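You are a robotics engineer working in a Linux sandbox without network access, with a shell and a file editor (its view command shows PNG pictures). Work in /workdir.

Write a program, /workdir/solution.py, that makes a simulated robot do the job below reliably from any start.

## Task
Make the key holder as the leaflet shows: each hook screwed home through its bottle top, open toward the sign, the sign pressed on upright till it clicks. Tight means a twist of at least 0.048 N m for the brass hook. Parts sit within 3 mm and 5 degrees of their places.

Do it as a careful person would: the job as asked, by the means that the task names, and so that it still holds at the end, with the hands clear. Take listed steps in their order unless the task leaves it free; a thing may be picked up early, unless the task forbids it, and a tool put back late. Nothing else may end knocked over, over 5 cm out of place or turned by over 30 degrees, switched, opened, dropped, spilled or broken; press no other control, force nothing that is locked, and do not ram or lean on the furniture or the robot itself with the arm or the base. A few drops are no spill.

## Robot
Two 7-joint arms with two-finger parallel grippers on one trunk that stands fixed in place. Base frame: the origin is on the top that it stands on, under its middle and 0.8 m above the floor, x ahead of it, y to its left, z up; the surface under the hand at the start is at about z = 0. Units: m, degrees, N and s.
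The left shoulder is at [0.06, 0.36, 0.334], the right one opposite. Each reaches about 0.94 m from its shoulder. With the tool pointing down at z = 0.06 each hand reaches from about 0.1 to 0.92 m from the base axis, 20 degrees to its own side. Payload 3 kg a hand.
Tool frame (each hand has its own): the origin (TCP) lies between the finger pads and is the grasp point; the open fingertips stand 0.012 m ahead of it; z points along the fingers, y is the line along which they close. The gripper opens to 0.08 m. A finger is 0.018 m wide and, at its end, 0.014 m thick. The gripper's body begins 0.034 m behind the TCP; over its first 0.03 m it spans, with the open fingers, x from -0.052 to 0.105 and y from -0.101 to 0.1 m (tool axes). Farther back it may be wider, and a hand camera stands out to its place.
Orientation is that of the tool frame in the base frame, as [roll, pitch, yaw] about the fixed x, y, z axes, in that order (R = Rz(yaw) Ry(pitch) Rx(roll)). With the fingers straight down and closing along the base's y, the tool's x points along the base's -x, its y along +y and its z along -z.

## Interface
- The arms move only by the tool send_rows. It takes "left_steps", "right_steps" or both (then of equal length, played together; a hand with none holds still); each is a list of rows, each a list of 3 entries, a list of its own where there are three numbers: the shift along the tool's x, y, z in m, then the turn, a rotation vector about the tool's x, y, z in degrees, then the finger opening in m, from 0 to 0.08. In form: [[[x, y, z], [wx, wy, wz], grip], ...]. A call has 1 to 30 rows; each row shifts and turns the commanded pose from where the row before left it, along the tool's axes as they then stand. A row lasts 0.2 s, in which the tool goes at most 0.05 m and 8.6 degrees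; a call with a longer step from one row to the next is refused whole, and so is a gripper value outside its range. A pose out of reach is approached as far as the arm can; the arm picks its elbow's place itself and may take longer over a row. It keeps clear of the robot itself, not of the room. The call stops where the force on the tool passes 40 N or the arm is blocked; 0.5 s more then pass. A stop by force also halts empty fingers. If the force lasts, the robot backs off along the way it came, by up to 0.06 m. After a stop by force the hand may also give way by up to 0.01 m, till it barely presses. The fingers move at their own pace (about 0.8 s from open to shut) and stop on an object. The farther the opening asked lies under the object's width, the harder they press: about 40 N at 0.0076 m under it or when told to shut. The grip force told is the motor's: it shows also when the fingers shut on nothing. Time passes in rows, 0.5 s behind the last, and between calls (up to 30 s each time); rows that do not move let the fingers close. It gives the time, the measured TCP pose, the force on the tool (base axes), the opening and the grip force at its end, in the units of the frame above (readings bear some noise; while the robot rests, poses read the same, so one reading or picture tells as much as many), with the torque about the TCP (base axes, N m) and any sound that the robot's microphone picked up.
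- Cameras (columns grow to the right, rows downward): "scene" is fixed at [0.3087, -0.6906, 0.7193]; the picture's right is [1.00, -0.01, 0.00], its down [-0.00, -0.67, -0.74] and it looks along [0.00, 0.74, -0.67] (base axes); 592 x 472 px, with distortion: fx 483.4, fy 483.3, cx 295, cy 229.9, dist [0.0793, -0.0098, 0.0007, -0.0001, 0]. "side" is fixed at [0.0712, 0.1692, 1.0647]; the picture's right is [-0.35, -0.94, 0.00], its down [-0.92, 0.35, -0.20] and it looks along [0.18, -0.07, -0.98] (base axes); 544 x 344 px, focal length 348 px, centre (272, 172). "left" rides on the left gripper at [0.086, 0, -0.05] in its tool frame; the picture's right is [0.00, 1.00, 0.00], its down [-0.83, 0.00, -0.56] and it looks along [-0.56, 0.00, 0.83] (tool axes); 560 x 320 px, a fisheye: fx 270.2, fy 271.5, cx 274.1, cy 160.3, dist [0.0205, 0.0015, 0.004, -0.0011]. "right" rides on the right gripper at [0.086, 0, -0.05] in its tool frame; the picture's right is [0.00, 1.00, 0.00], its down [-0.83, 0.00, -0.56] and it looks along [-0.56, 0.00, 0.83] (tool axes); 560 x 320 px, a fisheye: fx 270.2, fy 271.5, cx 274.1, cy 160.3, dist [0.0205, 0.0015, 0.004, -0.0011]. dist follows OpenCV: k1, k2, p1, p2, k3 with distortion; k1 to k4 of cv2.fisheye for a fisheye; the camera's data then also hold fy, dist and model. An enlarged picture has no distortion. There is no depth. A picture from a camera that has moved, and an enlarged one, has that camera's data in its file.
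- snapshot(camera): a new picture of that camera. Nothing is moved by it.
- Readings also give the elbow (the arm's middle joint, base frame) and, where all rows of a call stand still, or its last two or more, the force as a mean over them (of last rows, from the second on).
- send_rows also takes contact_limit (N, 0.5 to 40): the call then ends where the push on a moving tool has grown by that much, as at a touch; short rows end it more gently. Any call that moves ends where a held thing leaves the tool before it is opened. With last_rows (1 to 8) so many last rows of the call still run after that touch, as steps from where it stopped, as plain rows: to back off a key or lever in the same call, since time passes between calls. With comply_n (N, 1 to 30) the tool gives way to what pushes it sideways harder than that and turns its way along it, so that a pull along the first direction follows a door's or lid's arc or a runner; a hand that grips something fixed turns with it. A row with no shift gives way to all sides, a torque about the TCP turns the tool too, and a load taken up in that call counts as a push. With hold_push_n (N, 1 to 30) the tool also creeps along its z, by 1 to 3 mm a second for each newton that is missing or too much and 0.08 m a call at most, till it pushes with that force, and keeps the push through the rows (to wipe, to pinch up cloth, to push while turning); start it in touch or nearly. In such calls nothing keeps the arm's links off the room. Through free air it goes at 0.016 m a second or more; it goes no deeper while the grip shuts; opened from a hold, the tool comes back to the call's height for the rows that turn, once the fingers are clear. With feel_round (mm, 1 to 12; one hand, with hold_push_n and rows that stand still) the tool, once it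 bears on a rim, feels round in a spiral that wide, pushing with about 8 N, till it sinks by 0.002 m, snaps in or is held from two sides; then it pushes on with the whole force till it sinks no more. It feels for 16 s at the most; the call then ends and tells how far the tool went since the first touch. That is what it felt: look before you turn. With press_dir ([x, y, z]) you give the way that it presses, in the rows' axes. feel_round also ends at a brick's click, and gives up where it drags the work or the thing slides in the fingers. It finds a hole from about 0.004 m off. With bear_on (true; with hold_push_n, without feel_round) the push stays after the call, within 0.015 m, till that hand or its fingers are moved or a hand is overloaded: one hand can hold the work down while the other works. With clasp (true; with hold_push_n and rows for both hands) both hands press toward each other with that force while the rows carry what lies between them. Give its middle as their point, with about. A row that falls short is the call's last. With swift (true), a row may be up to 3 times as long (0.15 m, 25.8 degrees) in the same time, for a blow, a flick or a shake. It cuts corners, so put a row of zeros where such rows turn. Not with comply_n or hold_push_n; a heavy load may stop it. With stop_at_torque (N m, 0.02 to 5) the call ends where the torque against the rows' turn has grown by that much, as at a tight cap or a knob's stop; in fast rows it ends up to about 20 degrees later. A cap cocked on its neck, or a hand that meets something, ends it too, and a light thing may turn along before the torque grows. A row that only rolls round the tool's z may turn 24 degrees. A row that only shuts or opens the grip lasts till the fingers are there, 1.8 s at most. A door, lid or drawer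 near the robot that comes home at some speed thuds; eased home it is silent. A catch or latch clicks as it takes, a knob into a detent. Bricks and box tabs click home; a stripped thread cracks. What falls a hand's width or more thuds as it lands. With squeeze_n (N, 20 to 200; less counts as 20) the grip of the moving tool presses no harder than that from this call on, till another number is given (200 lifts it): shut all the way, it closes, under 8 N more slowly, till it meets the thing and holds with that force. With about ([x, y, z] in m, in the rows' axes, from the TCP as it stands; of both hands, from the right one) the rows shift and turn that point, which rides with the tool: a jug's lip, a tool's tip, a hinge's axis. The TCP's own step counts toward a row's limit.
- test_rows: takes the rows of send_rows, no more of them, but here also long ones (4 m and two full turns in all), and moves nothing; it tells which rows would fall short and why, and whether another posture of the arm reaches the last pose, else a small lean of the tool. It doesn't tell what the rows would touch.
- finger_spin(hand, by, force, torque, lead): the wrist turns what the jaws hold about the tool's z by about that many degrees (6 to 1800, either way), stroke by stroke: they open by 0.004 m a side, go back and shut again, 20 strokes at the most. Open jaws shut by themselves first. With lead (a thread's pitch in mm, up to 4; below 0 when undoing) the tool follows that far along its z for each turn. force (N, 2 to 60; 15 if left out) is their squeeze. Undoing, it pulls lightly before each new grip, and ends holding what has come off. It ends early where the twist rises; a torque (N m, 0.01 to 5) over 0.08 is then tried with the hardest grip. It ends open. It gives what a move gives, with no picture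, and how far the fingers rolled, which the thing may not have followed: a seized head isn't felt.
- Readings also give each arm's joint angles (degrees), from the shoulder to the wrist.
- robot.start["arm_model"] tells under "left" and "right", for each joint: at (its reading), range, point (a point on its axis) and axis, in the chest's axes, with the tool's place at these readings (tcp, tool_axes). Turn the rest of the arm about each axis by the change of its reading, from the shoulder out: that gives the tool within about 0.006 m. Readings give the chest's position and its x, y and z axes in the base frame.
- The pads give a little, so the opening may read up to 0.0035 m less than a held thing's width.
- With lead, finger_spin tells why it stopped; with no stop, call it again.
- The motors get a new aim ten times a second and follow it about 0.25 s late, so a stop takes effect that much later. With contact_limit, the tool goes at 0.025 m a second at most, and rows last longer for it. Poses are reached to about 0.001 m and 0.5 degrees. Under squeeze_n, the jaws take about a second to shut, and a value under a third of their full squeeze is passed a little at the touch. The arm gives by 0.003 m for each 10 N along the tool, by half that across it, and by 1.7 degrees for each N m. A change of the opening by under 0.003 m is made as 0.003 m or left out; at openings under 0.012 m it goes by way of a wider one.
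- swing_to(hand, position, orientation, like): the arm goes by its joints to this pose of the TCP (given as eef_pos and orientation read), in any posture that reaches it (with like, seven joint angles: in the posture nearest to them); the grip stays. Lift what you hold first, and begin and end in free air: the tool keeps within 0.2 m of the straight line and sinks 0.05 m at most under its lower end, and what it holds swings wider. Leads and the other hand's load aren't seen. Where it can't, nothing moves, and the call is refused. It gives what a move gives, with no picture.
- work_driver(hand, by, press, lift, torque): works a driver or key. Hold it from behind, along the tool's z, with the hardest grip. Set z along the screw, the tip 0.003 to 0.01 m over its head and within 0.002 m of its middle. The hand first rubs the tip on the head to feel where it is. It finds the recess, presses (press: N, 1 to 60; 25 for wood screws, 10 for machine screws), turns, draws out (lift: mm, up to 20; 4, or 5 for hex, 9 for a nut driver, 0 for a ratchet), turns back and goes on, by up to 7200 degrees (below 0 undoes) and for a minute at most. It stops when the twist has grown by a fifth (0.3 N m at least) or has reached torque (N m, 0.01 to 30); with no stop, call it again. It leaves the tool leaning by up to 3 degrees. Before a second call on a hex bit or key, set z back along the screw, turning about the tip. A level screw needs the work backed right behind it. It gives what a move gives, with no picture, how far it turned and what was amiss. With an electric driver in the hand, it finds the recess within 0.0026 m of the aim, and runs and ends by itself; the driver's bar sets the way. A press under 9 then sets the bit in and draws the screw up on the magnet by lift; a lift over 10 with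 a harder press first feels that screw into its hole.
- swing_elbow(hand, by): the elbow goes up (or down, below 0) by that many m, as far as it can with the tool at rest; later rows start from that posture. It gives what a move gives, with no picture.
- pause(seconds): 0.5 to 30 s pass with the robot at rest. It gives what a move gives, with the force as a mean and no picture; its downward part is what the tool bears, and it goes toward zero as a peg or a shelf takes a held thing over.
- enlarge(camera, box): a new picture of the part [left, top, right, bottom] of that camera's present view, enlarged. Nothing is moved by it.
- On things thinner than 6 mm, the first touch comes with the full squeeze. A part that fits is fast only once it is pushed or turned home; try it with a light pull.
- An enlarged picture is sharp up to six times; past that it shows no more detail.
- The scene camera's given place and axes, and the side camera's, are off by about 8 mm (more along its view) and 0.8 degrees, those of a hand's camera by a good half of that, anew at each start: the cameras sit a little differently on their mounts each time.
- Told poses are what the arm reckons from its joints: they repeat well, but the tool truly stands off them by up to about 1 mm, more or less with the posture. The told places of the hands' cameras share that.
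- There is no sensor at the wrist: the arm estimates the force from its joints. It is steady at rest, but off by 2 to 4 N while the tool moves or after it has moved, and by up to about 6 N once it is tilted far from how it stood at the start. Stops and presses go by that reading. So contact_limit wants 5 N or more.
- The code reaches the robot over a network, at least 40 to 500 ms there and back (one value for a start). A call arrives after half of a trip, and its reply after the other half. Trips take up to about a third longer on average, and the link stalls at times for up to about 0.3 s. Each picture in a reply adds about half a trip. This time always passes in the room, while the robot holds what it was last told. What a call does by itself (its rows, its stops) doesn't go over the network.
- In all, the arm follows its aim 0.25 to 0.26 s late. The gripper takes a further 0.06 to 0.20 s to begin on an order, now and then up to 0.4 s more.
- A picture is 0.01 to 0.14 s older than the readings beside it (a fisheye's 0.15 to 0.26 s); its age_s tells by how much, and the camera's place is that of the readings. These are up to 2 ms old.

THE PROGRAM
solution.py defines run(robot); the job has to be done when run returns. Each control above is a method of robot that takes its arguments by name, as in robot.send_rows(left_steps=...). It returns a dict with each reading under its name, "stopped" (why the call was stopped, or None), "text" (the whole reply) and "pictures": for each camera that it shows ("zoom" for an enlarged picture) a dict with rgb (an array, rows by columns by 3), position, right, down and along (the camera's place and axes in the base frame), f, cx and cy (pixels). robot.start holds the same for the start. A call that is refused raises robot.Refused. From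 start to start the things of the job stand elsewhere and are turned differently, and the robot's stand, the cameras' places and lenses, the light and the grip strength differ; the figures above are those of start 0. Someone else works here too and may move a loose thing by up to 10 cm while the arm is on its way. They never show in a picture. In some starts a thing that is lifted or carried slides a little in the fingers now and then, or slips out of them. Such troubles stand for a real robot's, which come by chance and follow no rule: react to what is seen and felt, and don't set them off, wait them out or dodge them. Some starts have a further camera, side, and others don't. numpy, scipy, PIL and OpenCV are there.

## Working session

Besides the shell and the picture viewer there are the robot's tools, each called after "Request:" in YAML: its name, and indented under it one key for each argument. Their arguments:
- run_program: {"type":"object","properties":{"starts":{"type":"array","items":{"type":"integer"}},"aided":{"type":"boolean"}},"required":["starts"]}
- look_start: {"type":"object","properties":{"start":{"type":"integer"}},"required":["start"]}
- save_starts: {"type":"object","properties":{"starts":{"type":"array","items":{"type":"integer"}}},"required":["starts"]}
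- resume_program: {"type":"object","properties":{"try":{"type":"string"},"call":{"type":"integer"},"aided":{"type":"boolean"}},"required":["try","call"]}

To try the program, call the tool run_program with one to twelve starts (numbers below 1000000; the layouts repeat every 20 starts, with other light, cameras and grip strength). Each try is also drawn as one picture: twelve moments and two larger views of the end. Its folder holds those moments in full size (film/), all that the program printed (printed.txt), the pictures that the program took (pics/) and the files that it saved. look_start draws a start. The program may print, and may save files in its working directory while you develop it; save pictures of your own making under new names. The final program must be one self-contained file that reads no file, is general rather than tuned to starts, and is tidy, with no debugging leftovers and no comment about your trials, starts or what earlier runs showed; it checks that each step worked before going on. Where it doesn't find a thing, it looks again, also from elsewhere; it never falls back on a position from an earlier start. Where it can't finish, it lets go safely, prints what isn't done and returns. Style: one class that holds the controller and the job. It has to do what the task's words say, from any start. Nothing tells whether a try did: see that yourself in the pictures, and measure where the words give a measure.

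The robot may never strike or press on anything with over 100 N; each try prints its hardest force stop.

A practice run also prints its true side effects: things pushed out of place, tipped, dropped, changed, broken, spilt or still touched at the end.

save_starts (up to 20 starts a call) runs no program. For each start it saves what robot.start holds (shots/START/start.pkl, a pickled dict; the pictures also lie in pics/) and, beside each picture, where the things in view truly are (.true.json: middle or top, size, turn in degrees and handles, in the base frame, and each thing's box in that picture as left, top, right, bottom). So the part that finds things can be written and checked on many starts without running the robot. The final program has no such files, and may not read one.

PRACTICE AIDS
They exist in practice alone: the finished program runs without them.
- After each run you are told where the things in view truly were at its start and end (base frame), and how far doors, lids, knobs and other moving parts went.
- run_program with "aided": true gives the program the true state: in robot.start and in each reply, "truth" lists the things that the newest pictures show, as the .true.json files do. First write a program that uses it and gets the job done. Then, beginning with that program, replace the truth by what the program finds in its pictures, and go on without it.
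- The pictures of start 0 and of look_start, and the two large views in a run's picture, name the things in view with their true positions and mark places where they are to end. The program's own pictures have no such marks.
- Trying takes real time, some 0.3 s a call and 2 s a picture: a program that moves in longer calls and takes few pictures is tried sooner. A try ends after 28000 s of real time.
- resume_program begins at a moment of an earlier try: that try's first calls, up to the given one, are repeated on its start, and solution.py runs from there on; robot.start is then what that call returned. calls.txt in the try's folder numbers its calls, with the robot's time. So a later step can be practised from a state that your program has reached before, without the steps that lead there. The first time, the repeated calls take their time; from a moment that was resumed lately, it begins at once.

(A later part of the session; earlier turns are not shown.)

```bash
cd /workdir; cat src/b_control.py
```

```text
class KeyHolder:
    """The controller of the two arms and their cameras, and the job that is done with them."""

    def __init__(self, robot):
        self.robot = robot
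        self.reading = dict(robot.start)
        chest = np.array(robot.start['chest position'])
        self.shoulder = {hand: chest + robot.start['arm_model'][hand]['point'][0] for hand in SIDE}
        self.uprights = np.array([chest[:2] - (0.03, 0)] + [shoulder[:2] for shoulder in self.shoulder.values()])
        self.bulk = np.vstack([self.filled(solid, 0.04) for solid in HAND + [FOREARM]])
        self.aim = {hand: self.measured(hand) for hand in SIDE}
        self.opening = dict.fromkeys(SIDE, 0.08)
        self.lens = {hand: robot.start['pictures'][hand] for hand in SIDE}
        self.mount = {hand: self.between(self.aim[hand], self.told_camera(self.lens[hand])) for hand in SIDE}
        self.mount_error = {hand: np.eye(4) for hand in SIDE}
        self.hand = None
        self.held, self.held_aside = None, None
        self.plaque = None
        self.parts = {}
        self.done = set()
        self.vain_views, self.refusals, self.blocked_grasps = [], [], []
        self.clicked = False

    # ---- Geometry ----

    @staticmethod
    def pose(shift=(0, 0, 0), turn=(0, 0, 0)):
        pose = np.eye(4)
        pose[:3, :3] = Rotation.from_rotvec(np.array(turn, float), degrees=True).as_matrix()
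        pose[:3, 3] = shift
        return pose

    @staticmethod
    def turn_of(pose):
        return Rotation.from_matrix(pose[:3, :3]).as_rotvec(degrees=True)

    @staticmethod
    def between(start, end):
        return np.linalg.inv(start) @ end

    @staticmethod
    def carry(pose, points):
        return np.asarray(points, float) @ pose[:3, :3].T + pose[:3, 3]

    @staticmethod
    def tilt_of(pose):
        return np.degrees(np.arccos(min(1.0, abs(pose[2, 2]))))

    @staticmethod
    def heading_of(pose):
        return np.degrees(np.arctan2(pose[1, 0], pose[0, 0]))

    @staticmethod
    def wrapped(angle, middle=0.0):
        return (angle - middle + 180) % 360 - 180 + middle

    @staticmethod
    def ring(radius, height=0.0, count=48):
        angles = np.arange(count) * 2 * np.pi / count
        return np.c_[radius * np.cos(angles), radius * np.sin(angles), np.full(count, height)]

    @staticmethod
    def filled(solid, spacing):
        spans = [np.linspace(low, high, int(np.ceil((high - low) / spacing)) + 1)
                 for low, high in np.reshape(solid, (3, 2))]
        return np.stack(np.meshgrid(*spans), -1).reshape(-1, 3)

    @staticmethod
    def combinations(*choices):
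        return np.stack(np.meshgrid(*choices), -1).reshape(-1, len(choices)).astype(float)

    def close(self, pose, other, distance, angle):
        step = self.between(pose, other)
        return np.linalg.norm(step[:3, 3]) < distance and np.linalg.norm(self.turn_of(step)) < angle

    def raised(self, pose, height):
        return self.pose(height * UP) @ pose

    def backed(self, tool, distance):
        return tool @ self.pose((0, 0, -distance))

    def downward(self, point, heading, lean=0.0):
        """The tool pointing down at a point, its camera toward a heading, leant about its closing line."""
        return self.pose(point, heading * UP) @ self.pose(turn=(180, 0, 0)) @ self.pose(turn=(0, lean, 0))

    @staticmethod
    def swing(axis, onto=UP):
        """The shortest turn that takes the direction onto to the direction axis."""
        hinge = np.cross(onto, axis)
        sine = np.linalg.norm(hinge)
        return hinge / max(sine, 1e-9) * np.degrees(np.arctan2(sine, onto @ axis))

    # ---- Reach and room ----

    def wrist(self, hand, tool):
        """How far the wrist is from the shoulder, and the last joint's turn, for a pose of the tool."""
        along = tool[:3, 2]
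        flange = tool[:3, 3] - WRIST_BACK * along - self.shoulder[hand]
        outward = flange - (flange @ along) * along
        outward /= np.linalg.norm(outward)
        turn = np.degrees(np.arctan2(-tool[:3, 0] @ np.cross(along, outward), tool[:3, 0] @ outward))
        return np.linalg.norm(flange - WRIST_ASIDE * outward), self.wrapped(turn, np.mean(WRIST_RANGE[hand]))

    def elbow_room(self, hand, tool):
        """How freely the hand moves near the robot itself: zero where it can go no nearer, one where it is free."""
        aside = np.linalg.norm(self.carry(tool, self.bulk)[:, None, :2] - self.uprights, axis=2).min()
        return min((aside - UPRIGHT_RADIUS) / 0.02, (self.wrist(hand, tool)[0] - ARM_SPAN[0]) / 0.07)

    def strain(self, hand, tool):
        """Zero for a pose in easy reach, one at the edge of the arm's range, infinite beyond it."""
        span, turn = self.wrist(hand, tool)
        low, high = WRIST_RANGE[hand]
        spare = min(self.elbow_room(hand, tool), (ARM_SPAN[1] - span) / 0.035, (min(turn - low, high - turn) - 5) / 35)
        return max(0.0, 1 - spare) if spare >= 0 else np.inf

    def obstacles(self, but=None):
        """All that stands in the way, as frame, solid and the rounding of its upright edges."""
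        found = [(np.eye(4), (-1, 2, -2, 2, -1, 0.28 if self.plaque is None else 0.0), 0.0)]
        if self.plaque is not None:
            found += [(self.plaque, solid, 0.0) for solid in [BOARD, PLAQUE] + FITTINGS + KEEP_OUT]
            found.append((self.plaque @ self.pose((LEAFLET_X, 0, 0), (0, LEAFLET_LEAN, 0)), LEAFLET, 0.0))
        if self.held_aside:
            found += [(self.aim[OTHER[self.hand]], solid, 0.0) for solid in HAND + [FOREARM]]
        for name, pose in self.parts.items():
            if name != but and not (self.held and self.held[0] == name):
                found += [(pose, solid, rounding) for solid, rounding in self.shape(name)]
        frames = np.linalg.inv(np.array([frame for frame, _, _ in found]))
        solids = np.array([solid for _, solid, _ in found]).reshape(-1, 3, 2)
        frames[:, :3, 3] -= solids.mean(2)
        return frames, np.diff(solids)[..., 0] / 2, np.array([rounding for _, _, rounding in found])

    @staticmethod
    def shape(name):
        if name in TOPS:
            return [((-TOP_RADIUS, TOP_RADIUS, -TOP_RADIUS, TOP_RADIUS, 0.0, TOP_HEIGHT), TOP_RADIUS)]
        return [(SIGN, 0.0)] if name == 'sign' else [(HOOK_LOOP, 0.0), (HOOK_SHANK, 0.0)]

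    def body(self, opening, load=None):
        """Points that fill the hand, and the part that it holds, in the tool's frame."""
        half = opening / 2
        finger = np.vstack([self.filled((-0.009, 0.009, half, half + 0.0145, -0.004, FINGERTIP), 0.006),
                            self.filled((-0.01, 0.01, half + 0.006, half + 0.027, -0.034, -0.014), 0.011)])
        points = [finger, finger * (1, -1, 1), self.filled(FOREARM, 0.04)]
        points += [self.filled(solid, 0.015) for solid in HAND]
        if load:
            points += [self.carry(load[1], self.filled(solid, 0.012)) for solid, _ in self.shape(load[0])]
        return np.vstack(points)

    @staticmethod
    def room(pose, points, obstacles):
        """The least distance from points, given in a pose's frame, to the obstacles."""
        frames, halves, roundings = obstacles
        placed = frames @ pose
        beyond = np.abs(points @ placed[:, :3, :3].transpose(0, 2, 1) + placed[:, None, :3, 3]) - halves[:, None]
        flat = np.maximum(beyond[..., :2] + roundings[:, None, None], 0)
        aside = np.maximum(np.hypot(flat[..., 0], flat[..., 1]) - roundings[:, None], 0)
        return np.hypot(aside, np.maximum(beyond[..., 2], 0)).min()

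    # ---- Motion ----

    def measured(self, hand):
        pose = self.pose(self.reading[hand + '_eef_pos'])
        pose[:3, :3] = Rotation.from_euler('xyz', self.reading[hand + '_orientation'], degrees=True).as_matrix()
        return pose

    def width(self):
        return self.reading[self.hand + '_width']

    def rows(self, poses):
        steps = [self.between(start, end) for start, end in zip([self.aim[self.hand]] + poses, poses)]
        return [[step[:3, 3].tolist(), self.turn_of(step).tolist(), self.opening[self.hand]] for step in steps]

    def send(self, rows, **options):
        """Plays rows on the working hand. Tells whether a stop that the options ask for ended them."""
        hand = self.hand
        reply = self.robot.send_rows(**{hand + '_steps': rows}, **options)
        self.reading.update(reply)
        self.clicked |= any(sound in str(reply.get('heard')) for sound in ('snap', 'click'))
        for shift, turn, _ in rows:
            self.aim[hand] = self.aim[hand] @ self.pose(shift, turn)
        short = 'out of reach' in reply['text'] and not self.close(self.aim[hand], self.measured(hand), 0.004, 3)
        if reply['stopped'] or short:
            self.aim[hand] = self.measured(hand)
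        if self.held and self.width() < self.held[2] / 2:
            name, self.held = self.held[0], None
            if name in self.loose():
                del self.parts[name]
            raise RuntimeError(f'the {self.title(name)} left the fingers')
        if short or (reply['stopped'] and not {'contact_limit', 'stop_at_torque'} & set(options)):
            raise RuntimeError(reply['stopped'] or 'a pose was out of reach')
        return bool(reply['stopped'])

    def follow(self, poses, **options):
        rows = self.rows(poses)
        return any(self.send(rows[first:first + 30], **options) for first in range(0, len(rows), 30))

    def line(self, start, end, pace=0.04):
        shift, turn = end[:3, 3] - start[:3, 3], self.turn_of(self.between(start, end))
        count = max(1, int(np.ceil(max(np.linalg.norm(shift) / pace, np.linalg.norm(turn) / 8.4))))
        return [self.pose(shift * share) @ start @ self.pose(turn=turn * share)
                for share in np.arange(1, count + 1) / count]

    def move(self, goal, pace=0.04, rest=0, **options):
        return self.follow(self.line(self.aim[self.hand], goal, pace) + [goal] * rest, **options)

    def settle_at(self, goal):
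        """Goes to a near pose and takes out what the arm is left off it by."""
        self.move(goal, 0.02, rest=2)
        self.aim[self.hand] = self.measured(self.hand)
        if np.linalg.norm((self.aim[self.hand] - goal)[:3, 3]) > 0.3 * MM:
            self.move(goal, rest=1)

    def feel_to(self, goal, pace, enough=0.0):
        """Moves toward a goal till the tool meets something, or is near enough. Returns how far short it is left.

        The force that the arm reckons can mimic a touch, so a touch counts only if a second go gets no farther.
        """
        short = np.inf
        while self.move(goal, pace, contact_limit=8):
            before, short = short, np.linalg.norm((self.aim[self.hand] - goal)[:3, 3])
            if short <= enough or before - short < 0.8 * MM:
                return short
        return 0.0

    def set_opening(self, opening, **options):
        self.opening[self.hand] = opening
        self.send([[[0, 0, 0], [0, 0, 0], opening]], **options)

    def sweep(self, start, goal):
        """Poses from start to goal that turn the wrist the way that it can go."""
        ends = []
        for tool in (start, goal):
            lean = self.swing(-tool[:3, 2])
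            out = tool[:3, 3] - WRIST_BACK * tool[:3, 2] - self.shoulder[self.hand]
            heading = self.wrapped(self.heading_of(self.pose(turn=-lean) @ tool),
                                   np.degrees(np.arctan2(out[1], out[0])) + self.wrist(self.hand, tool)[1])
            ends.append(np.r_[tool[:3, 3], lean, heading])
        change = ends[1] - ends[0]
        count = max(1, int(np.ceil(max(np.linalg.norm(change[:3]) / 0.038, np.linalg.norm(change[3:]) / 8))))
        return [self.pose(state[:3], state[3:6]) @ self.downward((0, 0, 0), state[6])
                for state in np.linspace(ends[0], ends[1], count + 1)]

    def arched(self, poses, direction, free):
        """The poses, each shifted in a direction till it is free, and then as far as makes them one arch."""
        needs = [next((shift for shift in np.arange(0, 0.4, 0.01) if free(self.pose(shift * direction) @ pose)), 0.0)
                 for pose in poses]
        arch = np.array(needs)
        for first in range(len(needs)):
            for last in range(first + 2, len(needs)):
                chord = np.linspace(needs[first], needs[last], last - first + 1)
                arch[first:last + 1] = np.maximum(arch[first:last + 1], chord)
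        return [self.pose(shift * direction) @ pose for pose, shift in zip(poses, arch)]

    def route(self, goal):
        """Poses to the goal that bow out from the robot and arch over all obstacles."""
        hand, start = self.hand, self.aim[self.hand]
        points, obstacles = self.body(max(self.width(), self.opening[hand]), self.held), self.obstacles()
        poses = self.sweep(start, goal)
        if len(poses) > 2:
            bowed = self.arched(poses, np.array([1.0, 0, 0]), lambda pose: self.elbow_room(hand, pose) > 0.6)
            poses = [start] + bowed[1:-1] + [goal]
        poses = self.arched(poses, UP, lambda pose: self.room(pose, points, obstacles) > 0.016)
        rise, fall = poses[0][2, 3] > start[2, 3] + MM, poses[-1][2, 3] > goal[2, 3] + MM
        poses = [start] + poses[:1] * 2 * int(rise) + poses[1:] + [poses[-1], goal] * int(fall)
        return [pose for before, after in zip(poses, poses[1:]) for pose in self.line(before, after, 0.048)]

    def reaches(self, poses):
        """Asks the robot whether the working hand can follow these poses, once it is clear of where it is."""
        poses = poses[::-1][::len(poses) // 28 + 1][::-1]
        text = self.robot.test_rows(**{self.hand + '_steps': self.rows(poses)})['text']
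        short = re.search(r'fall short: row (?:\d+, )*(\d+)', text)
        return short is None or int(short[1]) <= min(3, len(poses) - 4)

    def travel(self, goal, opening=None):
        if opening is not None:
            self.opening[self.hand] = opening
        self.follow(self.route(goal) + [goal] * 2)
        self.aim[self.hand] = self.measured(self.hand)

    def park(self):
        if self.hand:
            place = self.shoulder[self.hand] + (PARK_OUT, PARK_ASIDE * SIDE[self.hand], 0)
            self.travel(self.downward((*place[:2], PARK_HEIGHT), 180))
            self.hand = None
        return True

    def use(self, hand):
        """Makes this the working hand; the other one waits out of its way."""
        if self.hand != hand:
            self.park()
            self.hand = hand

    def switch_to(self, hand):
        """Makes this the working hand while the other one stays where it is, with what it holds."""
        self.hand, self.held, self.held_aside = hand, self.held_aside, self.held

    def first_in_reach(self, options):
        """Of (cost, hand, poses to pass, ...) the cheapest that the robot says it can follow.

        A refusal counts against that hand's options at that place, and most against those that end in a like pose.
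        """
        costs, hands = np.array([option[0] for option in options], float), np.array([option[1] for option in options])
        ends = np.reshape([option[2][-1] for option in options], (-1, 4, 4))

        def doubt(hand, refused):
            there = (hands == hand) & (np.linalg.norm((ends - refused)[:, :3, 3], axis=1) < 0.13)
            return there * (0.1 + np.maximum(0, 0.4 - np.linalg.norm(ends - refused, axis=(1, 2))))

        costs += sum(doubt(*refusal) for refusal in self.refusals)
        for _ in range(70):
            if not np.isfinite(costs).any():
                break
            best = np.argmin(costs + 0.4 * (hands != self.hand))
            _, hand, poses = options[best][:3]
            self.use(hand)
            if self.reaches(self.route(poses[0]) + list(poses[1:])):
                return options[best]
            self.refusals.append((hand, poses[-1]))
            costs += doubt(hand, poses[-1])
            costs[best] = np.inf
        return None
```

```bash
cd /workdir; cat src/e_job.py
```

```text
    # ---- Picking up and putting down ----

    def top_holds(self, pose, leans, fine):
        """The ways to hold a top: the tool's pose, the cost, and its lean to the top if it can be seated held so."""
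        axis, middle, holds = pose[:3, 2], self.carry(pose, TOP_HEIGHT / 2 * UP), []
        for lean, heading in self.combinations(leans, range(0, 360, 5 if fine else 15)):
            ahead, aside = self.pose(turn=heading * UP)[:3, :2].T
            for roll in {0, int(np.clip(-np.degrees(np.arctan2(axis @ aside, axis[2])), -9, 9) / 3) * 3}:
                tool = self.pose(turn=roll * ahead) @ self.downward((0, 0, 0), heading, lean)
                x, y, z = axis @ tool[:3, :3]
                skew, slant = abs(np.degrees(np.arcsin(y))), np.degrees(np.arctan2(x, -z))
                steep = max(0.0, abs(slant) / 45 - 1)
                height = TOP_GRIP - TOP_HEIGHT / 2 - 0.002 * steep - 0.0045 * np.clip((skew - 5) / 10, 0, 1)
                tool[:3, 3] = middle + height * tool[:3, :3] @ (x, 0, z) / np.hypot(x, z)
                holds.append((self.backed(tool, 0.008 * steep), max(slant, -2 * slant) / 45 + skew / 12,
                              round(slant / 5) * 5 if skew < 5 and -4 < slant < 34 else None))
        return holds

    def sign_holds(self, pose, leans, fine):
        """The ways to hold the sign: the tool's pose, the cost, and which end it holds if it can be mounted held so."""
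        rolls = (0, 8, -8, 16, -16) if self.tilt_of(pose) > 8 else (0,)
        ends = [(SEAT_PITCH / 2, 180), (-SEAT_PITCH / 2, 0), (0, 0), (0, 180)]
        ends += self.combinations((-0.048, -0.02, 0.02, 0.048), (0, 180)).tolist() if fine else []
        return [(pose @ self.downward((along, 0, SIGN_GRIP + rise + abs(lean) * 0.04 * MM), heading, lean)
                 @ self.pose(turn=(roll, 0, 0)), max(lean, -2 * lean) / 45 + abs(roll) / 16 + rise / 0.004,
                 (heading, rise) if abs(along) == SEAT_PITCH / 2 and lean == roll == 0 else None)
                for along, heading in ends
                for lean, roll, rise in self.combinations(leans, rolls, (0, 0.002, 0.004))]

    def approaches(self, tool, points, obstacles, upright=False):
        """For each hand that can come to a pose: the cost, the hand and the poses of its last stretch."""
        poses = [self.raised(tool, rise) if upright else self.backed(tool, rise) for rise in (0.055, 0.025, 0.0)]
        strains = {hand: max(self.strain(hand, pose) for pose in poses) for hand in SIDE}
        if min(strains.values()) == np.inf:
            return []
        room = min(self.room(pose, points, obstacles) for pose in poses)
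        if room < 1.2 * MM:
            return []
        cost = max(0.0, 1 - room / 0.005) * 2 + self.tilt_of(tool) / 60
        return [(cost + strain, hand, poses) for hand, strain in strains.items() if strain < np.inf]

    def settings(self, name, in_hand, place):
        """The ways to bring a part, held so, to a place; a top may lie there turned any way."""
        obstacles, points = self.obstacles(but=name), self.body(GAP)
        tool = self.pose(-place[:3, 3]) @ place @ np.linalg.inv(in_hand)
        return [way for heading in (range(0, 360, 15) if name in TOPS else (0,))
                for way in self.approaches(self.pose(place[:3, 3], heading * UP) @ tool, points, obstacles, True)]

    def grasps(self, name, pose, leans=LEANS, fine=False):
        """The ways to pick up a part: cost, hand, poses, and whether it can go straight to its place from there."""
        obstacles, points = self.obstacles(but=name), self.body(GAP)
        place, onward, ways = self.raised(self.place_of(name), 0.003 * (name in TOPS)), {None: []}, []
        for tool, awkward, kind in (self.top_holds if name in TOPS else self.sign_holds)(pose, leans, fine):
            if any(np.linalg.norm((tool - other)[:2, 3]) < 0.012 and abs(tool[:3, 1] @ other[:3, 1]) > 0.95
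                   for other in self.blocked_grasps):
                continue
            for cost, hand, poses in self.approaches(tool, points, obstacles):
                if kind not in onward:
                    onward[kind] = self.settings(name, self.between(tool, pose), place)
                rest = min([way[0] for way in onward[kind] if way[1] == hand] + [2.5])
                ways.append((cost + awkward + rest + self.effort(hand, poses[0]), hand, poses, rest < 2.5))
        return ways

    def effort(self, hand, tool):
        turn = abs(self.wrist(hand, tool)[1] - self.wrist(hand, self.aim[hand])[1])
        return turn / 900 + 0.3 * (not self.close(self.aim[hand], tool, 0.015, 20))

    def faces_camera(self, name):
        pose = self.parts[name]
        toward = (self.aim[self.hand] @ self.mount[self.hand] - pose)[:3, 3]
        return toward @ pose[:3, 2] > 0.5 * np.linalg.norm(toward)

    def come_to(self, name):
        """Brings a hand over a part and looks till it is sure of it. Returns the grasp; None if it is in its place."""
        exact = False
        for detours in range(8):
            if name not in self.parts:
                self.search(name)
            way = self.first_in_reach(self.grasps(name, self.parts[name]))
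            if way is None and exact:
                way = self.first_in_reach(self.grasps(name, self.parts[name], FINE_LEANS, fine=True))
            if way is None:
                exact = self.slide_free(name) if exact else self.measure_from_above(name)
            elif exact and self.close(self.aim[self.hand], way[2][0], 0.015, 20):
                return way
            elif exact and detours > 3:
                self.travel(way[2][0], 0.06)
                return way
            else:
                self.travel(way[2][0], 0.06)
                if self.faces_camera(name):
                    exact = self.measure(name)
                if not exact:
                    exact = self.measure_from_above(name)
            if exact and self.in_place(name):
                return None
        raise RuntimeError(f"the {self.title(name)} doesn't show clearly")

    def pick_up(self, name, above, near, grasp):
        self.opening[self.hand] = GAP
        self.move(above, 0.02)
        self.settle_at(near)
        if self.feel_to(grasp, 0.004, enough=0.0015) > 0.003:
            self.blocked_grasps.append(grasp)
            self.move(above, 0.02)
            raise RuntimeError(f'the fingers met something at the {self.title(name)}')
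        self.set_opening(0.0, squeeze_n=25 if name in TOPS else 40)
        if not 0.026 < self.width() < 0.034:
            self.set_opening(GAP)
            self.move(above, 0.02)
            raise RuntimeError(f'the fingers missed the {self.title(name)}')
        self.held = (name, self.between(self.measured(self.hand), self.parts[name]), self.width())
        self.move(self.raised(near, 0.004), 0.015)

    def slide_free(self, name):
        """Slides a part that the fingers can't get round to a place where they can. Tells if it was then measured."""
        start, obstacles, shut = self.parts[name], self.obstacles(but=name), self.body(0.0)
        solid = self.shape(name)[0][0]
        part = self.ring(TOP_RADIUS, 0.006, 16) if name in TOPS else self.filled(solid[:4] + (0.006, 0.006), 0.01)
        face, ways = self.carry(start, solid[5] * UP) + FINGERTIP * UP, []
        for shift in np.vstack([self.ring(length, count=24) for length in (0.015, 0.03, 0.05, 0.07)]):
            end = self.resting(name, start[:3, 3] + shift, self.heading_of(start))
            x, y, z = self.between(self.plaque, end)[:3, 3]
            if not (BOARD[0] + 0.006 < x < BOARD[1] - 0.006 and abs(y) < BOARD[3] - 0.02 and z < start[2, 3] + 0.004):
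                continue
            if min(self.room(self.pose(-shift * share) @ end, part, obstacles) for share in (0, 0.25, 0.5, 0.75)) < MM:
                continue
            onward = min([way[0] for way in self.grasps(name, end, (0,))] + [np.inf]) + 20 * np.linalg.norm(shift)
            for heading in range(0, 360, 15) if onward < np.inf else ():
                tool = self.downward(face, heading)
                slid = self.pose(shift) @ tool
                ways += [(cost + onward + self.strain(hand, slid), hand, poses + [slid], end)
                         for cost, hand, poses in self.approaches(tool, shut, obstacles)
                         if self.room(slid, shut, obstacles) > 0.003]
        way = self.first_in_reach(ways)
        if way is None:
            raise RuntimeError(f'no hand can get at the {self.title(name)}')
        above, _, touch, slid = way[2]
        self.travel(above, 0.0)
        self.settle_at(self.raised(touch, 0.009))
        self.feel_to(self.raised(touch, -0.003), 0.0015, enough=0.004)
        self.move(self.pose((slid - touch)[:3, 3]) @ self.aim[self.hand], 0.004, hold_push_n=6)
        self.aim[self.hand] = self.measured(self.hand)
        self.move(self.raised(slid, 0.055), 0.02)
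        self.parts[name] = way[3]
        return self.measure_from_above(name)

    def measure_from_above(self, name):
        """Looks closely at a part with the camera well over it, each time from a side not tried lately.

        Tells whether it shows; if it doesn't, and wasn't seen elsewhere, its place is forgotten.
        """
        before = self.parts[name]
        obstacles, points = self.obstacles(), self.body(0.08)
        views = [(hand, self.viewpoint(hand, before[:3, 3], 0.17, heading, lean), lean)
                 for hand in SIDE for heading in range(0, 360, 30) for lean in (0, 17, 34, 55)]
        way = self.first_in_reach([(self.strain(hand, tool) + abs(lean - 30) / 40 + self.effort(hand, tool)
                                    + sum(self.close(tool, other, 0.1, 45) for other in self.vain_views), hand, [tool])
                                   for hand, tool, lean in views if self.room(tool, points, obstacles) > 0.016])
        if way is not None:
            self.travel(way[2][0], 0.08)
            if self.measure(name):
                return True
            self.vain_views.append(way[2][0])
        if np.linalg.norm((self.parts[name] - before)[:2, 3]) < 0.008:
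            del self.parts[name]
        return False

    def in_place(self, name):
        pose, place = self.parts[name], self.place_of(name)
        off = self.between(place, pose)
        if name in TOPS:
            return np.linalg.norm(off[:2, 3]) < 0.006 and abs(off[2, 3]) < 0.003 and self.tilt_of(pose) < 3.5
        return np.linalg.norm(off[:2, 3]) < 0.005 and abs(off[2, 3]) < 0.003 and np.linalg.norm(self.turn_of(off)) < 3

    def let_go(self, pose):
        """Opens the fingers round a part that now rests in a pose, and draws the hand back."""
        name, self.held = self.held[0], None
        self.parts[name] = pose
        self.set_opening(GAP)
        self.move(self.backed(self.aim[self.hand], 0.055), 0.03, rest=2)

    def spare_places(self, name):
        """Free places where a part can be put down to be taken anew."""
        if name in TOPS:
            places = [self.pose((0.028, y, PLAQUE[5])) for y in (-0.15, -0.1, 0.1, 0.15)]
            places += [self.pose((x, y, BOARD[5])) for x in (-0.05, 0.05) for y in (-0.25, 0.25)]
        else:
            places = [self.pose((x, y, BOARD[5]), heading * UP) for x in (-0.02, 0.06) for y in (-0.275, 0.275)
                      for heading in range(0, 360, 30)]
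        points = self.filled(self.shape(name)[0][0], 0.012)
        obstacles = self.obstacles(but=name)
        return [self.plaque @ place for place in places
                if self.room(self.raised(self.plaque @ place, 0.007), points, obstacles) > 0.006]

    def put_down(self):
        """Sets the held part down where a hand can take it well and bring it to its place."""
        name, in_hand, _ = self.held
        now = self.aim[self.hand] @ in_hand
        bottom = self.filled(self.shape(name)[0][0][:4] + (0, 0), 1)
        ways = []
        for place in self.spare_places(name):
            onward = None
            for share in (0, 0.5, 1) if self.tilt_of(now) > 8 else (0,):
                askew = self.pose(turn=share * self.swing(now[:3, 2]) @ now[:3, :3])
                askew = self.raised(askew, -self.carry(askew, bottom * (0.8 if name in TOPS else 1))[:, 2].min())
                level = place if name not in TOPS else self.pose(place[:3, 3])
                for cost, hand, poses in self.settings(name, in_hand, level @ askew):
                    if hand == self.hand:
                        if onward is None:
                            onward = min([way[0] for way in self.grasps(name, place, (0,))] + [9.0])
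                        ways.append((cost + onward + share + np.linalg.norm((place - now)[:3, 3])
                                     + self.effort(hand, poses[0]), hand, poses, place))
        way = self.first_in_reach(ways)
        if way is None:
            raise RuntimeError(f'there is no room to put the {self.title(name)} down')
        _, near, rest = way[2]
        self.travel(near)
        self.feel_to(self.raised(rest, -0.004), 0.003, enough=0.006)
        self.let_go(way[3])

    def bring(self, place, height):
        """Carries the held part to a height over a place. Tells whether the hand can get there."""
        name, in_hand, _ = self.held
        way = self.first_in_reach([(cost + self.effort(hand, poses[0]), hand, poses) for cost, hand, poses
                                   in self.settings(name, in_hand, place) if hand == self.hand])
        if way is not None:
            self.travel(self.raised(way[2][-1], height))
        return way is not None

    # ---- The tops ----

    def seat_top(self, colour):
        """One go at putting a top into its seat. Tells whether it is seen to sit there."""
        way = self.come_to(colour)
        if way is None:
            return True
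        self.pick_up(colour, *way[2])
        if not (way[3] and self.bring(self.raised(self.seat(colour), 0.003), 0.035) and self.lower_top(colour)):
            self.put_down()
            return False
        return self.measure(colour) and self.in_place(colour)

    def lower_top(self, colour):
        """Looks at the held top over its seat and sets it in. Tells whether both showed well enough for that."""
        guess = self.aim[self.hand] @ self.held[1]
        around = self.ring(0.022, 0.006, 8)
        picture = self.photo(np.vstack([self.carry(guess, around), self.carry(self.seat(colour), around)]))
        top = self.fit_top(picture, colour, guess, 0.008, 24, (4, 4, 3, 10, 10, 0.01))
        seat = self.fit_seat(picture, colour)
        if top is None or seat is None:
            return False
        level = self.pose(turn=-self.swing(top[:3, 2])) @ top
        level[:3, 3] = seat[:3, 3]
        goal = level @ self.between(top, picture['tool'])
        self.held = (colour, self.between(picture['tool'], top), self.held[2])
        if self.strain(self.hand, goal) == np.inf or self.room(
                self.raised(goal, 0.004), self.body(GAP), self.obstacles()) < 0.002:
            return False
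        self.settle_at(self.raised(goal, 0.009))
        self.feel_to(self.raised(goal, -0.001), 0.0012, enough=0.0035)
        self.let_go(seat)
        return True

    # ---- The sign ----

    def mount_sign(self, name):
        """One go at putting the sign on its pegs and pressing it home. Tells whether it clicked."""
        way = self.come_to(name)
        if way is not None:
            self.pick_up(name, *way[2])
            if not (way[3] and self.lower_sign()):
                self.put_down()
                return False
            if not (self.measure(name) and self.in_place(name)):
                return False
        return self.press_sign()

    def lower_sign(self):
        """Looks at the held sign and the pegs beside it, and sets it on them. Tells whether that could be done."""
        place, self.clicked = self.sign_place(), False
        way = self.first_in_reach([way for way in self.settings('sign', self.held[1], place) if way[1] == self.hand])
        if way is None:
            return False
        self.travel(self.pose(self.plaque[:3, :3] @ (-0.045, 0, 0.05)) @ way[2][-1])
        picture = self.photo()
        guess = picture['tool'] @ self.held[1]
        sign = self.fit_sign(picture, [guess], (5, 2, 3, 2, 10, 2))
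        pegs = self.fit_pegs(self.photo(self.carry(place, self.filled((-0.052, 0.052, -0.01, 0.01, 0, 0.008), 1))))
        if sign is None or pegs is None:
            return False
        self.held = ('sign', self.between(picture['tool'], sign), self.held[2])
        goal = pegs @ np.linalg.inv(self.held[1])
        if self.strain(self.hand, goal) == np.inf or self.room(goal, self.body(GAP), self.obstacles()) < 0.002:
            return False
        self.move(self.raised(goal, 0.04), 0.02)
        self.settle_at(self.raised(goal, 0.013))
        self.feel_to(self.raised(goal, -0.001), 0.0012, enough=0.0035)
        self.let_go(pegs)
        return True

    def press_sign(self):
        """Presses on the sign's middle with the shut fingers. Tells whether it clicked or lay home under full force."""
        face = self.carry(self.sign_place(), (0, 0, SIGN[5] + FINGERTIP))
        obstacles, points = self.obstacles(but='sign'), self.body(0.0)
        way = self.first_in_reach([way for heading in (0, 180) for way in self.approaches(
            self.downward(face, self.heading_of(self.plaque) + heading), points, obstacles)])
        if way is None:
            return False
        above, _, touch = way[2]
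        self.travel(above)
        self.set_opening(0.0, squeeze_n=40)
        self.settle_at(self.raised(touch, 0.011))
        self.feel_to(self.raised(touch, -0.003), 0.002, enough=0.006)
        for _ in range(18):
            full_force = self.reading[self.hand + '_wrist_force'][2] > 34
            if self.clicked or full_force:
                break
            self.move(self.raised(self.aim[self.hand], -MM), rest=1, contact_limit=40)
        home = full_force and (self.measured(self.hand) - touch)[2, 3] < MM
        self.move(above, 0.02, rest=1)
        return self.clicked or home
```

```bash
cd /workdir; cat src/d_find.py src/g_run.py
```

```text
    # ---- Finding the work ----

    def seat(self, colour):
        return self.plaque @ self.pose((SEAT_X, (2 - list(TOPS).index(colour)) * SEAT_PITCH, SEAT_FLOOR))

    def sign_place(self):
        return self.plaque @ self.pose((SIGN_X, 0, PLAQUE[5]), -90 * UP)

    def place_of(self, name):
        return self.seat(name) if name in TOPS else self.sign_place()

    def loose(self):
        return [name for name in (*TOPS, 'sign') if name not in self.done]

    @staticmethod
    def title(name):
        return name + ' top' if name in TOPS else name

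    def spot_plaque(self, picture):
        """The frame of the plaque, if a picture shows all of it."""
        step = 2 * MM
        view, cells = self.plan_view(picture, self.pose((0.4, 0, PLAQUE[5])), (0.7, 1.4), step)
        teal = cv2.morphologyEx((self.likeness(view, TEAL) > 0.5).astype(np.uint8), cv2.MORPH_OPEN, np.ones((5, 5)))
        for blob in cv2.findContours(teal, cv2.RETR_EXTERNAL, cv2.CHAIN_APPROX_SIMPLE)[0]:
            (column, row), sides, angle = cv2.minAreaRect(blob)
            if np.allclose(np.sort(sides) * step, (2 * PLAQUE[1], 2 * PLAQUE[3]), atol=0.02):
                heading = (angle + 90 * (sides[0] > sides[1]) + 90) % 180 - 90
                return self.pose(cells[0, 0] * (1, 1, 0) + (column * step, row * step, 0), heading * UP)
        return None

    def overview(self, hand, point):
        """A picture straight down from high over a point of the table."""
        self.use(hand)
        self.travel(self.viewpoint(hand, np.r_[point, 0.0], 0.42, 180, 34), 0.08)
        return self.photo()

    def survey(self):
        """Finds the plaque, trues up both hand cameras on it and notes where the parts lie."""
        for hand in SIDE:
            self.hand = hand
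            self.move(self.raised(self.aim[hand], max(0.0, PARK_HEIGHT - self.aim[hand][2, 3])))
            self.park()
        for point in ((0.33, 0.12), (0.33, -0.05), (0.33, 0.3), (0.45, 0.0)):
            picture = self.overview('left', point)
            self.plaque = self.spot_plaque(picture)
            if self.plaque is not None:
                break
        else:
            raise RuntimeError('the plaque is nowhere in sight')
        self.parts = {colour + ' hook': self.rack_place(colour) for colour in TOPS}
        self.calibrate(picture)
        self.calibrate(self.overview('right', self.carry(self.plaque, (0.03, -0.15, 0))[:2]))
        self.parts.update({colour + ' hook': self.rack_place(colour) for colour in TOPS})
        return True

    def calibrate(self, overview):
        """Finds how the hand's camera truly sits from views of the pilot holes, then reads its overview."""
        hand, side, pictures = self.hand, SIDE[self.hand], []
        for along, heading, lean in ((-0.03, 180, 30), (-0.07, 180, 0), (-0.03, 180 - 80 * side, 0),
                                     (-0.01, 180 - 160 * side, 0)):
            target = self.carry(self.plaque, (SEAT_X, along * side, SEAT_FLOOR))
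            self.travel(self.viewpoint(hand, target, 0.23, self.heading_of(self.plaque) + heading, lean))
            pictures.append(self.photo())
        holes = np.array([self.between(self.plaque, self.seat(colour))[:3, 3] for colour in TOPS])
        plaque, change = self.plaque, np.zeros(10)

        def trued(change):
            error = self.pose(change[:3] * MM, change[3:6])
            return ([{**picture, 'eye': self.told_camera(picture) @ error} for picture in pictures], error,
                    plaque @ self.pose(change[6:9] * MM, change[9] * UP))

        def misses(change):
            views, _, frame = trued(change)
            return np.concatenate([self.project(views[view], self.carry(frame, hole)) - pixel
                                   for view, hole, pixel in seen] + [0.2 * change / (5, 5, 5, 1, 1, 1, 9, 9, 0.7, 3)])

        for leeway in (0.013, 0.004):
            views, _, frame = trued(change)
            seen = [(view, hole, self.find_hole(views[view], point, PILOT_RADIUS, leeway, TEAL))
                    for view in range(len(views)) for hole, point in zip(holes, self.carry(frame, holes))
                    if self.in_view(views[view], point)]
            seen = [sighting for sighting in seen if sighting[2] is not None]
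            change = least_squares(misses, change, loss='soft_l1', f_scale=0.4).x
        if len(seen) < 9 or np.median(np.abs(misses(change))) > 0.5:
            raise RuntimeError("the plaque's seats don't show")
        _, self.mount_error[hand], self.plaque = trued(change)
        self.notice({**overview, 'eye': self.told_camera(overview) @ self.mount_error[hand]}, self.loose())

    def resting(self, name, point, heading=0.0):
        """The pose in which a part whose middle is over a point most likely lies."""
        x, y, _ = self.carry(np.linalg.inv(self.plaque), point)
        over = np.array([x - np.clip(x, *BOARD[:2]), y - np.clip(y, *BOARD[2:4]), 0.0])
        beyond = np.linalg.norm(over)
        if 0 < beyond < 0.013 and name in TOPS:
            middle = self.pose((x, y, 0.012), 30 * np.cross(UP, over / beyond))
            return self.plaque @ middle @ self.pose((0, 0, -TOP_HEIGHT / 2))
        on_plaque = abs(x) < PLAQUE[1] and abs(y) < PLAQUE[3]
        height = PLAQUE[5] if on_plaque else BOARD[5] if beyond < 0.005 else 0.0
        return self.plaque @ self.pose((x, y, height), (heading - self.heading_of(self.plaque)) * UP)

    def spot_top(self, view, cells, colour, step):
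        """How well a plan view shows a round patch of a top's colour that stands out all round, and at which cell."""
        patch = cv2.filter2D(view.astype(np.float32), -1, self.disc(round(0.012 / step)))
        tinted = cv2.filter2D(self.likeness(view, TOPS[colour]), -1, self.disc(round(0.013 / step)))
        inside, smooth = self.contrast({'rgb': patch}), cv2.GaussianBlur(self.contrast({'rgb': view}), (0, 0), 1)
        steps = [np.linalg.norm(np.roll(smooth, np.round(shift[:2]).astype(int), (0, 1)) - inside, axis=2)
                 for shift in self.ring(0.025 / step, count=16)]
        score = tinted * self.likeness(patch, TOPS[colour]) * np.tanh(np.sort(steps, 0)[1:5].mean(0) / 25)
        return score.max(), cells.reshape(-1, 3)[score.argmax()], 0.0

    def spot_sign(self, view, cells, step):
        """How well a plan view shows a white bar with a dark word between its ends, at which cell and heading."""
        lab, side = self.contrast({'rgb': view}), max(view.shape) + 40
        brightest = np.percentile(lab[..., 0], 99)
        best = (0.0, None, 0.0)
        for heading in range(0, 180, 6):
            turn = cv2.getRotationMatrix2D((view.shape[1] / 2, view.shape[0] / 2), heading, 1)
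            turn[:, 2] += (side - np.array(view.shape[1::-1])) / 2
            turned = cv2.warpAffine(lab, turn, (side, side))

            def patch(x, y, length, width):
                mean = cv2.blur(turned, (round(length / step), round(width / step)))
                return np.roll(mean, (-round(y / step), -round(x / step)), (0, 1))

            ends = np.array([patch(x, 0, 0.03, 0.018) for x in (-0.04, 0.04)])
            around = np.array([patch(0, y, 0.1, 0.01) for y in (-0.03, 0.03)]
                              + [patch(x, 0, 0.01, 0.022) for x in (-0.075, 0.075)])
            light, word = ends[..., 0].min(0), patch(0, 0, 0.038, 0.018)[..., 0]
            score = (np.clip(2.5 * light / brightest - 1, 0, 1)
                     * np.clip(2 - np.hypot(ends[..., 1], ends[..., 2]).max(0) / 12, 0, 1)
                     * np.tanh(np.linalg.norm(around - ends.mean(0), axis=3).min(0) / 10)
                     * np.tanh((light - word) / 8) * np.clip(5 * word / (light + 1) - 1.7, 0, 1))
            if score.max() > best[0]:
                row, column = np.unravel_index(score.argmax(), score.shape)
                shift = np.r_[cv2.invertAffineTransform(turn) @ (column, row, 1) * step, 0]
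                best = (score.max(), cells[0, 0] + self.plaque[:3, :3] @ shift, heading + self.heading_of(self.plaque))
        return best

    def notice(self, picture, names):
        """Notes where a wide picture shows some parts. Returns the names of those that it shows."""
        step, height, shown = 2 * MM, 0.018, []
        view, cells = self.plan_view(picture, self.plaque @ self.pose((0.025, 0, height)), (0.48, 0.94), step)
        eye = picture['eye'][:3, 3]
        view[(np.linalg.norm(cells - eye, axis=2) > 2.4 * eye[2]) | ~self.in_view(picture, cells)] = 0
        for name in names:
            score, point, heading = (self.spot_top(view, cells, name, step) if name in TOPS
                                     else self.spot_sign(view, cells, step))
            if score < 0.42:
                continue
            face = self.resting(name, point)[2, 3] + (0.008 if name in TOPS else SIGN[5])
            pose = self.resting(name, eye + (point - eye) * (eye[2] - face) / (eye[2] - point[2]), heading)
            known = self.parts.get(name)
            doubt = 0.01 + 0.006 * np.linalg.norm((point - eye)[:2]) / eye[2]
            if known is None or (np.linalg.norm((pose - known)[:2, 3]) > doubt and self.in_view(picture, known[:3, 3])):
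                self.parts[name] = pose
            if np.linalg.norm((pose - self.parts[name])[:2, 3]) <= doubt:
                shown.append(name)
        return shown

    def overviews(self):
        """Wide pictures from several places, one by one; after a vain look they begin at another one."""
        side = SIDE[self.hand or 'left']
        places = np.array([(0.03, 0.1), (0.03, 0.3), (0.12, 0.0), (0.03, -0.1), (0.03, -0.3), (-0.03, 0.0)])
        for x, y in np.roll(places, -len(self.vain_views), 0):
            hand = 'left' if (y or 1) * side > 0 else 'right'
            yield self.overview(hand, self.carry(self.plaque, (x, y * side, 0))[:2])

    def search(self, name):
        self.parts.pop(name, None)
        if not any(name in self.notice(picture, self.loose()) for picture in self.overviews()):
            raise RuntimeError(f'the {self.title(name)} is nowhere in sight')

    def near_seat(self, colour, pose):
        return np.linalg.norm((pose - self.seat(colour))[:2, 3]) < 0.012

    def measure(self, name):
        """Looks closely at a part from where the hand is. Tells whether its pose is now known well."""
        before = self.parts[name]
        wide = self.photo()
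        self.notice(wide, [other for other in self.loose() if other in TOPS])
        guess = self.parts[name]
        if np.linalg.norm((guess - before)[:2, 3]) > 0.025:
            return False
        if name in TOPS:
            picture = self.photo(self.carry(guess, self.ring(0.03, TOP_HEIGHT / 2, 8)))
            pose = self.fit_top(picture, name, guess, 0.012, 42, (20, 20, 5, 30, 30, 0.01), self.near_seat(name, guess))
        else:
            pose = self.fit_sign(wide, [guess], (5, 5, 3, 15, 5, 5))
        if pose is not None:
            self.parts[name] = pose
        return pose is not None

    # ---- The job ----

    @staticmethod
    def note(trouble):
        print(f'A step went wrong: {trouble}')

    def tried(self, step, *arguments):
        """Runs a step. Tells whether it worked."""
        try:
            return step(*arguments)
        except (RuntimeError, self.robot.Refused) as trouble:
            self.note(trouble)
            return False

    def go_on_with_holder(self):
        """Where the waiting hand holds a part, parks the empty one and makes the holder the working hand."""
        if self.held_aside:
            holder = OTHER[self.hand]
            self.park()
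            self.switch_to(holder)

    def put_away(self):
        """Sets the held part where it can be taken anew: a hook in the rack, another part on a free place."""
        self.go_on_with_holder()
        name, in_hand, _ = self.held
        if not name.endswith('hook'):
            self.put_down()
        elif self.tilt_of(in_hand) < 20:
            self.rack_hook()
        elif self.loop_stands_out(in_hand):
            self.hand_over()
            self.go_on_with_holder()
            self.rack_hook()
        else:
            self.let_down()

    def let_down(self):
        """Lowers the held part onto an end of the board, as flat as the hand can, and lets go."""
        self.go_on_with_holder()
        name, in_hand, _ = self.held
        obstacles, points, ways = self.obstacles(), self.body(GAP, self.held), []
        middle = self.carry(in_hand, HOOK_TIP / 2 * name.endswith('hook'))
        for y, heading, lean in self.combinations((-0.275, 0.275), range(0, 360, 30), LEANS):
            tool = self.downward((0, 0, 0), heading, lean)
            turned, lowest = self.carry(tool, middle), self.carry(tool, points)[:, 2].min()
            tool[:3, 3] = self.carry(self.plaque, (0.03, y, BOARD[5] + 0.004)) - (*turned[:2], lowest)
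            ways += [(cost + 100 * (turned[2] - lowest), hand, poses)
                     for cost, hand, poses in self.approaches(tool, points, obstacles, True) if hand == self.hand]
        way = self.first_in_reach(ways)
        if way is None:
            raise RuntimeError(f'there is no room to let go of the {self.title(name)}')
        self.travel(way[2][1])
        self.feel_to(way[2][2], 0.002, enough=0.004)
        self.let_go(self.aim[self.hand] @ in_hand)

    def attempt(self, step, *arguments):
        """One go at a step, once the hands are empty and open. Tells whether it worked."""
        for way in (self.put_away, self.put_away, self.let_down):
            if self.held or self.held_aside:
                self.tried(way)
        if self.held or self.held_aside:
            return False
        if self.hand and self.opening[self.hand] == 0:
            self.tried(self.set_opening, GAP)
        return self.tried(step, *arguments)

    def run(self):
        """Does the leaflet's steps in their order, going back to one that has come undone."""
        steps = {**dict.fromkeys(TOPS, self.seat_top), 'sign': self.mount_sign,
                 **{colour + ' hook': self.fix_hook for colour in TOPS}}
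        goes = dict.fromkeys(steps, GOES)
        if any(self.attempt(self.survey) for _ in range(3)):
            while len(self.done) < len(steps):
                name = next(name for name in steps if name not in self.done)
                if not goes[name]:
                    break
                goes[name] -= 1
                if self.attempt(steps[name], name):
                    self.done.add(name)
                    self.refusals = []
        clear = any(self.attempt(self.park) for _ in range(3))
        undone = [f'the {self.title(name)} is not in place' for name in steps if name not in self.done]
        undone += [] if clear else ['the hands are not clear']
        print('Not done: ' + '; '.join(undone) + '.' if undone else 'The key holder is made.')


def run(robot):
    KeyHolder(robot).run()
```

```bash
cd /workdir; cat dev/tools.py; cat tmp/t2.py; ls runs | tail -30; ls runs/033_start76 runs/033_start76/pics | head -80; cat runs/033_start76/printed.txt
```

```text
"""offline helpers: build, fake robot, drawing"""
import sys,glob,pickle,json,importlib.util,numpy as np,cv2,os
def build(dev=None,out='solution.py'):
    t=''.join(open(f).read() for f in sorted(glob.glob('/workdir/src/[a-z]_*.py')))
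    if dev is not None: t+='\n\n'+dev+'\n'+open('/workdir/dev/wrap.py').read()
    open('/workdir/'+out,'w').write(t)
def module():
    build(out='tmp/main.py'); s=importlib.util.spec_from_file_location('main','/workdir/tmp/main.py'); m=importlib.util.module_from_spec(s); s.loader.exec_module(m); return m
class Fake:
    class Refused(Exception): pass
    def __init__(s,n=0): s.start=pickle.load(open(f'/workdir/shots/{n}/start.pkl','rb'))
    def test_rows(s,**k): return {'text':'every row is in reach'}
def draw(k,pic,pose,segs,im=None,col=(255,0,255),up=1):
    if im is None: im=cv2.resize(pic['rgb'][:,:,::-1],None,fx=up,fy=up,interpolation=cv2.INTER_CUBIC)
    for a,b in segs:
        P=k.project(pic,k.carry(pose,np.linspace(a,b,max(2,int(np.linalg.norm(b-a)/0.002)))[:-1]))
        for p in (P+0.5)*up-0.5: cv2.circle(im,tuple(int(v) for v in np.round(p*16)),16,col,-1,cv2.LINE_AA,4)
    return im
def mont(ims,cols,w,out='/workdir/tmp/a.png',labels=None,flip=True):
    ims=[cv2.resize(i[::-1,::-1] if flip else i,(w,int(i.shape[0]*w/i.shape[1])),interpolation=cv2.INTER_AREA) for i in ims]
    H=max(i.shape[0] for i in ims); R=(len(ims)+cols-1)//cols; M=np.zeros((R*H,cols*w,3),np.uint8)
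    for n,i in enumerate(ims):
        if labels: cv2.putText(i,labels[n],(3,14),0,0.45,(0,0,0),3); cv2.putText(i,labels[n],(3,14),0,0.45,(255,255,255),1)
        M[n//cols*H:n//cols*H+i.shape[0],n%cols*w:n%cols*w+w]=i
    cv2.imwrite(out,M)
def load(k,f):
    d=pickle.load(open(f,'rb')); p=dict(d['pic']); p['rgb']=cv2.imdecode(p.pop('png'),1); d['pic']=p
    k.hand=d['hand']; k.reading[k.hand+'_width']=d['width']; k.plaque=d['plaque']; k.parts=dict(d['parts']); k.held=d['held']; k.done=set(d.get('done',())); return d
def show(files,cols=4,w=420):
    m=module(); k=m.KeyHolder(Fake()); ims=[];lab=[]
    for f in files:
        d=load(k,f); p=d['pic']; r=d.get('res'); im=p['rgb'][:,:,::-1].copy()
        if r is not None:
            if d['kind']=='top': im=draw(k,p,r,k.top_outline(p,r,d['args'][4] if len(d['args'])>4 else False))
            if d['kind']=='sign': im=draw(k,p,r,k.sign_outline())
            if d['kind']=='hook': im=draw(k,p,r,k.hook_outline(p,r))
            if d['kind']=='trace': im=draw(k,p,r,k.closed(np.vstack([m.WIRE,m.HOOK_TIP]))[:-1])
            if d['kind']=='seat': im=draw(k,p,r,np.vstack([k.closed(k.ring(0.016,0.004)),k.closed(k.ring(0.0019,0,16))]))
        ims.append(im); lab.append(f.split('/')[-2][4:]+' '+f.split('/')[-1][:-4])
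    mont(ims,cols,w,labels=lab)
if __name__=='__main__':
    dev=sys.argv[1] if len(sys.argv)>1 else None
    if len(sys.argv)>2:
        import base64,zlib
        dev='STATE=%r\n'%base64.b64encode(zlib.compress(open('/workdir/runs/%s/s%04d.pkl'%(sys.argv[2],int(sys.argv[3])),'rb').read())).decode()+dev
    build(dev)
import sys,time; sys.path.insert(0,'dev')
from tools import *
import importlib.util as iu; _s=iu.spec_from_file_location('main','/workdir/tmp/main.py'); m=iu.module_from_spec(_s); _s.loader.exec_module(m)
def layout(s):
    T={}
    for f in sorted(glob.glob(f'shots/{s}/pics/*.true.json')):
        for t in json.load(open(f))['things']:
            if 'centre' in t: T[(t['name'],tuple(t['centre']))]=t
    return list(T.values())
def setup(s):
    k=m.KeyHolder(Fake(s)); L=layout(s); y0=np.mean([t['centre'][1] for t in L if 'hook' in t['name']])
    k.plaque=k.pose((0.295,y0,0))
    for c in m.TOPS: k.parts[c+' hook']=k.rack_place(c)
    for t in L:
        if 'drilled' in t['name']:
            c=t['name'].split()[1]; p=k.resting(c,t['centre'])
            if t['tilt']:
                ax=k.swing(p[:3,2]); ax=ax/max(np.linalg.norm(ax),1e-9)*t['tilt']; p=k.pose(t['centre'],ax)@k.pose((0,0,-0.006))
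            k.parts[c]=p
        if 'sign' in t['name']: k.parts['sign']=k.pose(t['centre'],(0,0,t['yaw']))@k.pose(turn=(-t['tilt'],0,0))@k.pose((0,0,-0.007))
    return k
if __name__=='__main__':
  for s in map(int,sys.argv[1:]):
    k=setup(s); out=[]; t0=time.time()
    for n in k.loose():
        W=sorted(k.grasps(n,k.parts[n]),key=lambda w:w[0])
        if len(W)<12:
            out.append('[%d]'%len(W)); W=sorted(k.grasps(n,k.parts[n],m.FINE_LEANS,True),key=lambda w:w[0])
        if W:
            w=W[0]; h=k.between(k.parts[n],w[2][-1]); out.append(f"{n[:3]}:{len(W)} c{w[0]:.1f} {w[1][0]} t{k.tilt_of(w[2][-1]):.0f} l{k.tilt_of(h):.0f} {'D' if w[3] else 'R'}")
        else: out.append(n[:3]+':NONE')
        k.parts[n]=k.place_of(n)
    print(s,' | '.join(out),round(time.time()-t0,1))
024_start45
024_start47
024_start49
024_start50
024_start51
024_start53
024_start55
024_start57
024_start58
024_start59
025_start40
026_start40
027_start40
028_start40
029_start40
030_start40
031_start40
032_start40
033_start62
033_start63
033_start64
033_start66
033_start68
033_start72
033_start74
033_start76
033_start81
033_start91
033_start95
033_start99
runs/033_start76:
calls.txt
film
film.png
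pics
printed.txt
solution.py

runs/033_start76/pics:
000_left.json
000_left.png
000_right.json
000_right.png
000_scene.json
000_scene.png
000_side.json
000_side.png
007_left.json
007_left.png
010_left.json
010_left.png
012_left.json
012_left.png
015_left.json
015_left.png
017_left.json
017_left.png
021_right.json
021_right.png
024_right.json
024_right.png
026_right.json
026_right.png
029_right.json
029_right.png
031_right.json
031_right.png
036_left.json
036_left.png
040_left.json
040_left.png
041_zoom.json
041_zoom.png
046_left.json
046_left.png
047_zoom.json
047_zoom.png
058_zoom.json
058_zoom.png
066_left.json
066_left.png
067_zoom.json
067_zoom.png
070_left.json
070_left.png
071_zoom.json
071_zoom.png
075_left.json
075_left.png
076_zoom.json
076_zoom.png
080_left.json
080_left.png
081_zoom.json
081_zoom.png
085_left.json
085_left.png
086_zoom.json
086_zoom.png
090_left.json
090_left.png
091_zoom.json
091_zoom.png
103_zoom.json
103_zoom.png
110_left.json
110_left.png
111_zoom.json
111_zoom.png
116_right.json
A step went wrong: no hand can get at the green top
A step went wrong: no hand can get at the green top
A step went wrong: no hand can get at the green top
A step went wrong: no hand can get at the green top
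A step went wrong: no hand can get at the green top
A step went wrong: no hand can get at the green top
A step went wrong: no hand can get at the green top
A step went wrong: no hand can get at the green top
A step went wrong: no hand can get at the green top
A step went wrong: no hand can get at the green top
Not done: the green top is not in place; the blue top is not in place; the sign is not in place; the red hook is not in place; the orange hook is not in place; the yellow hook is not in place; the green hook is not in place; the blue hook is not in place.
```

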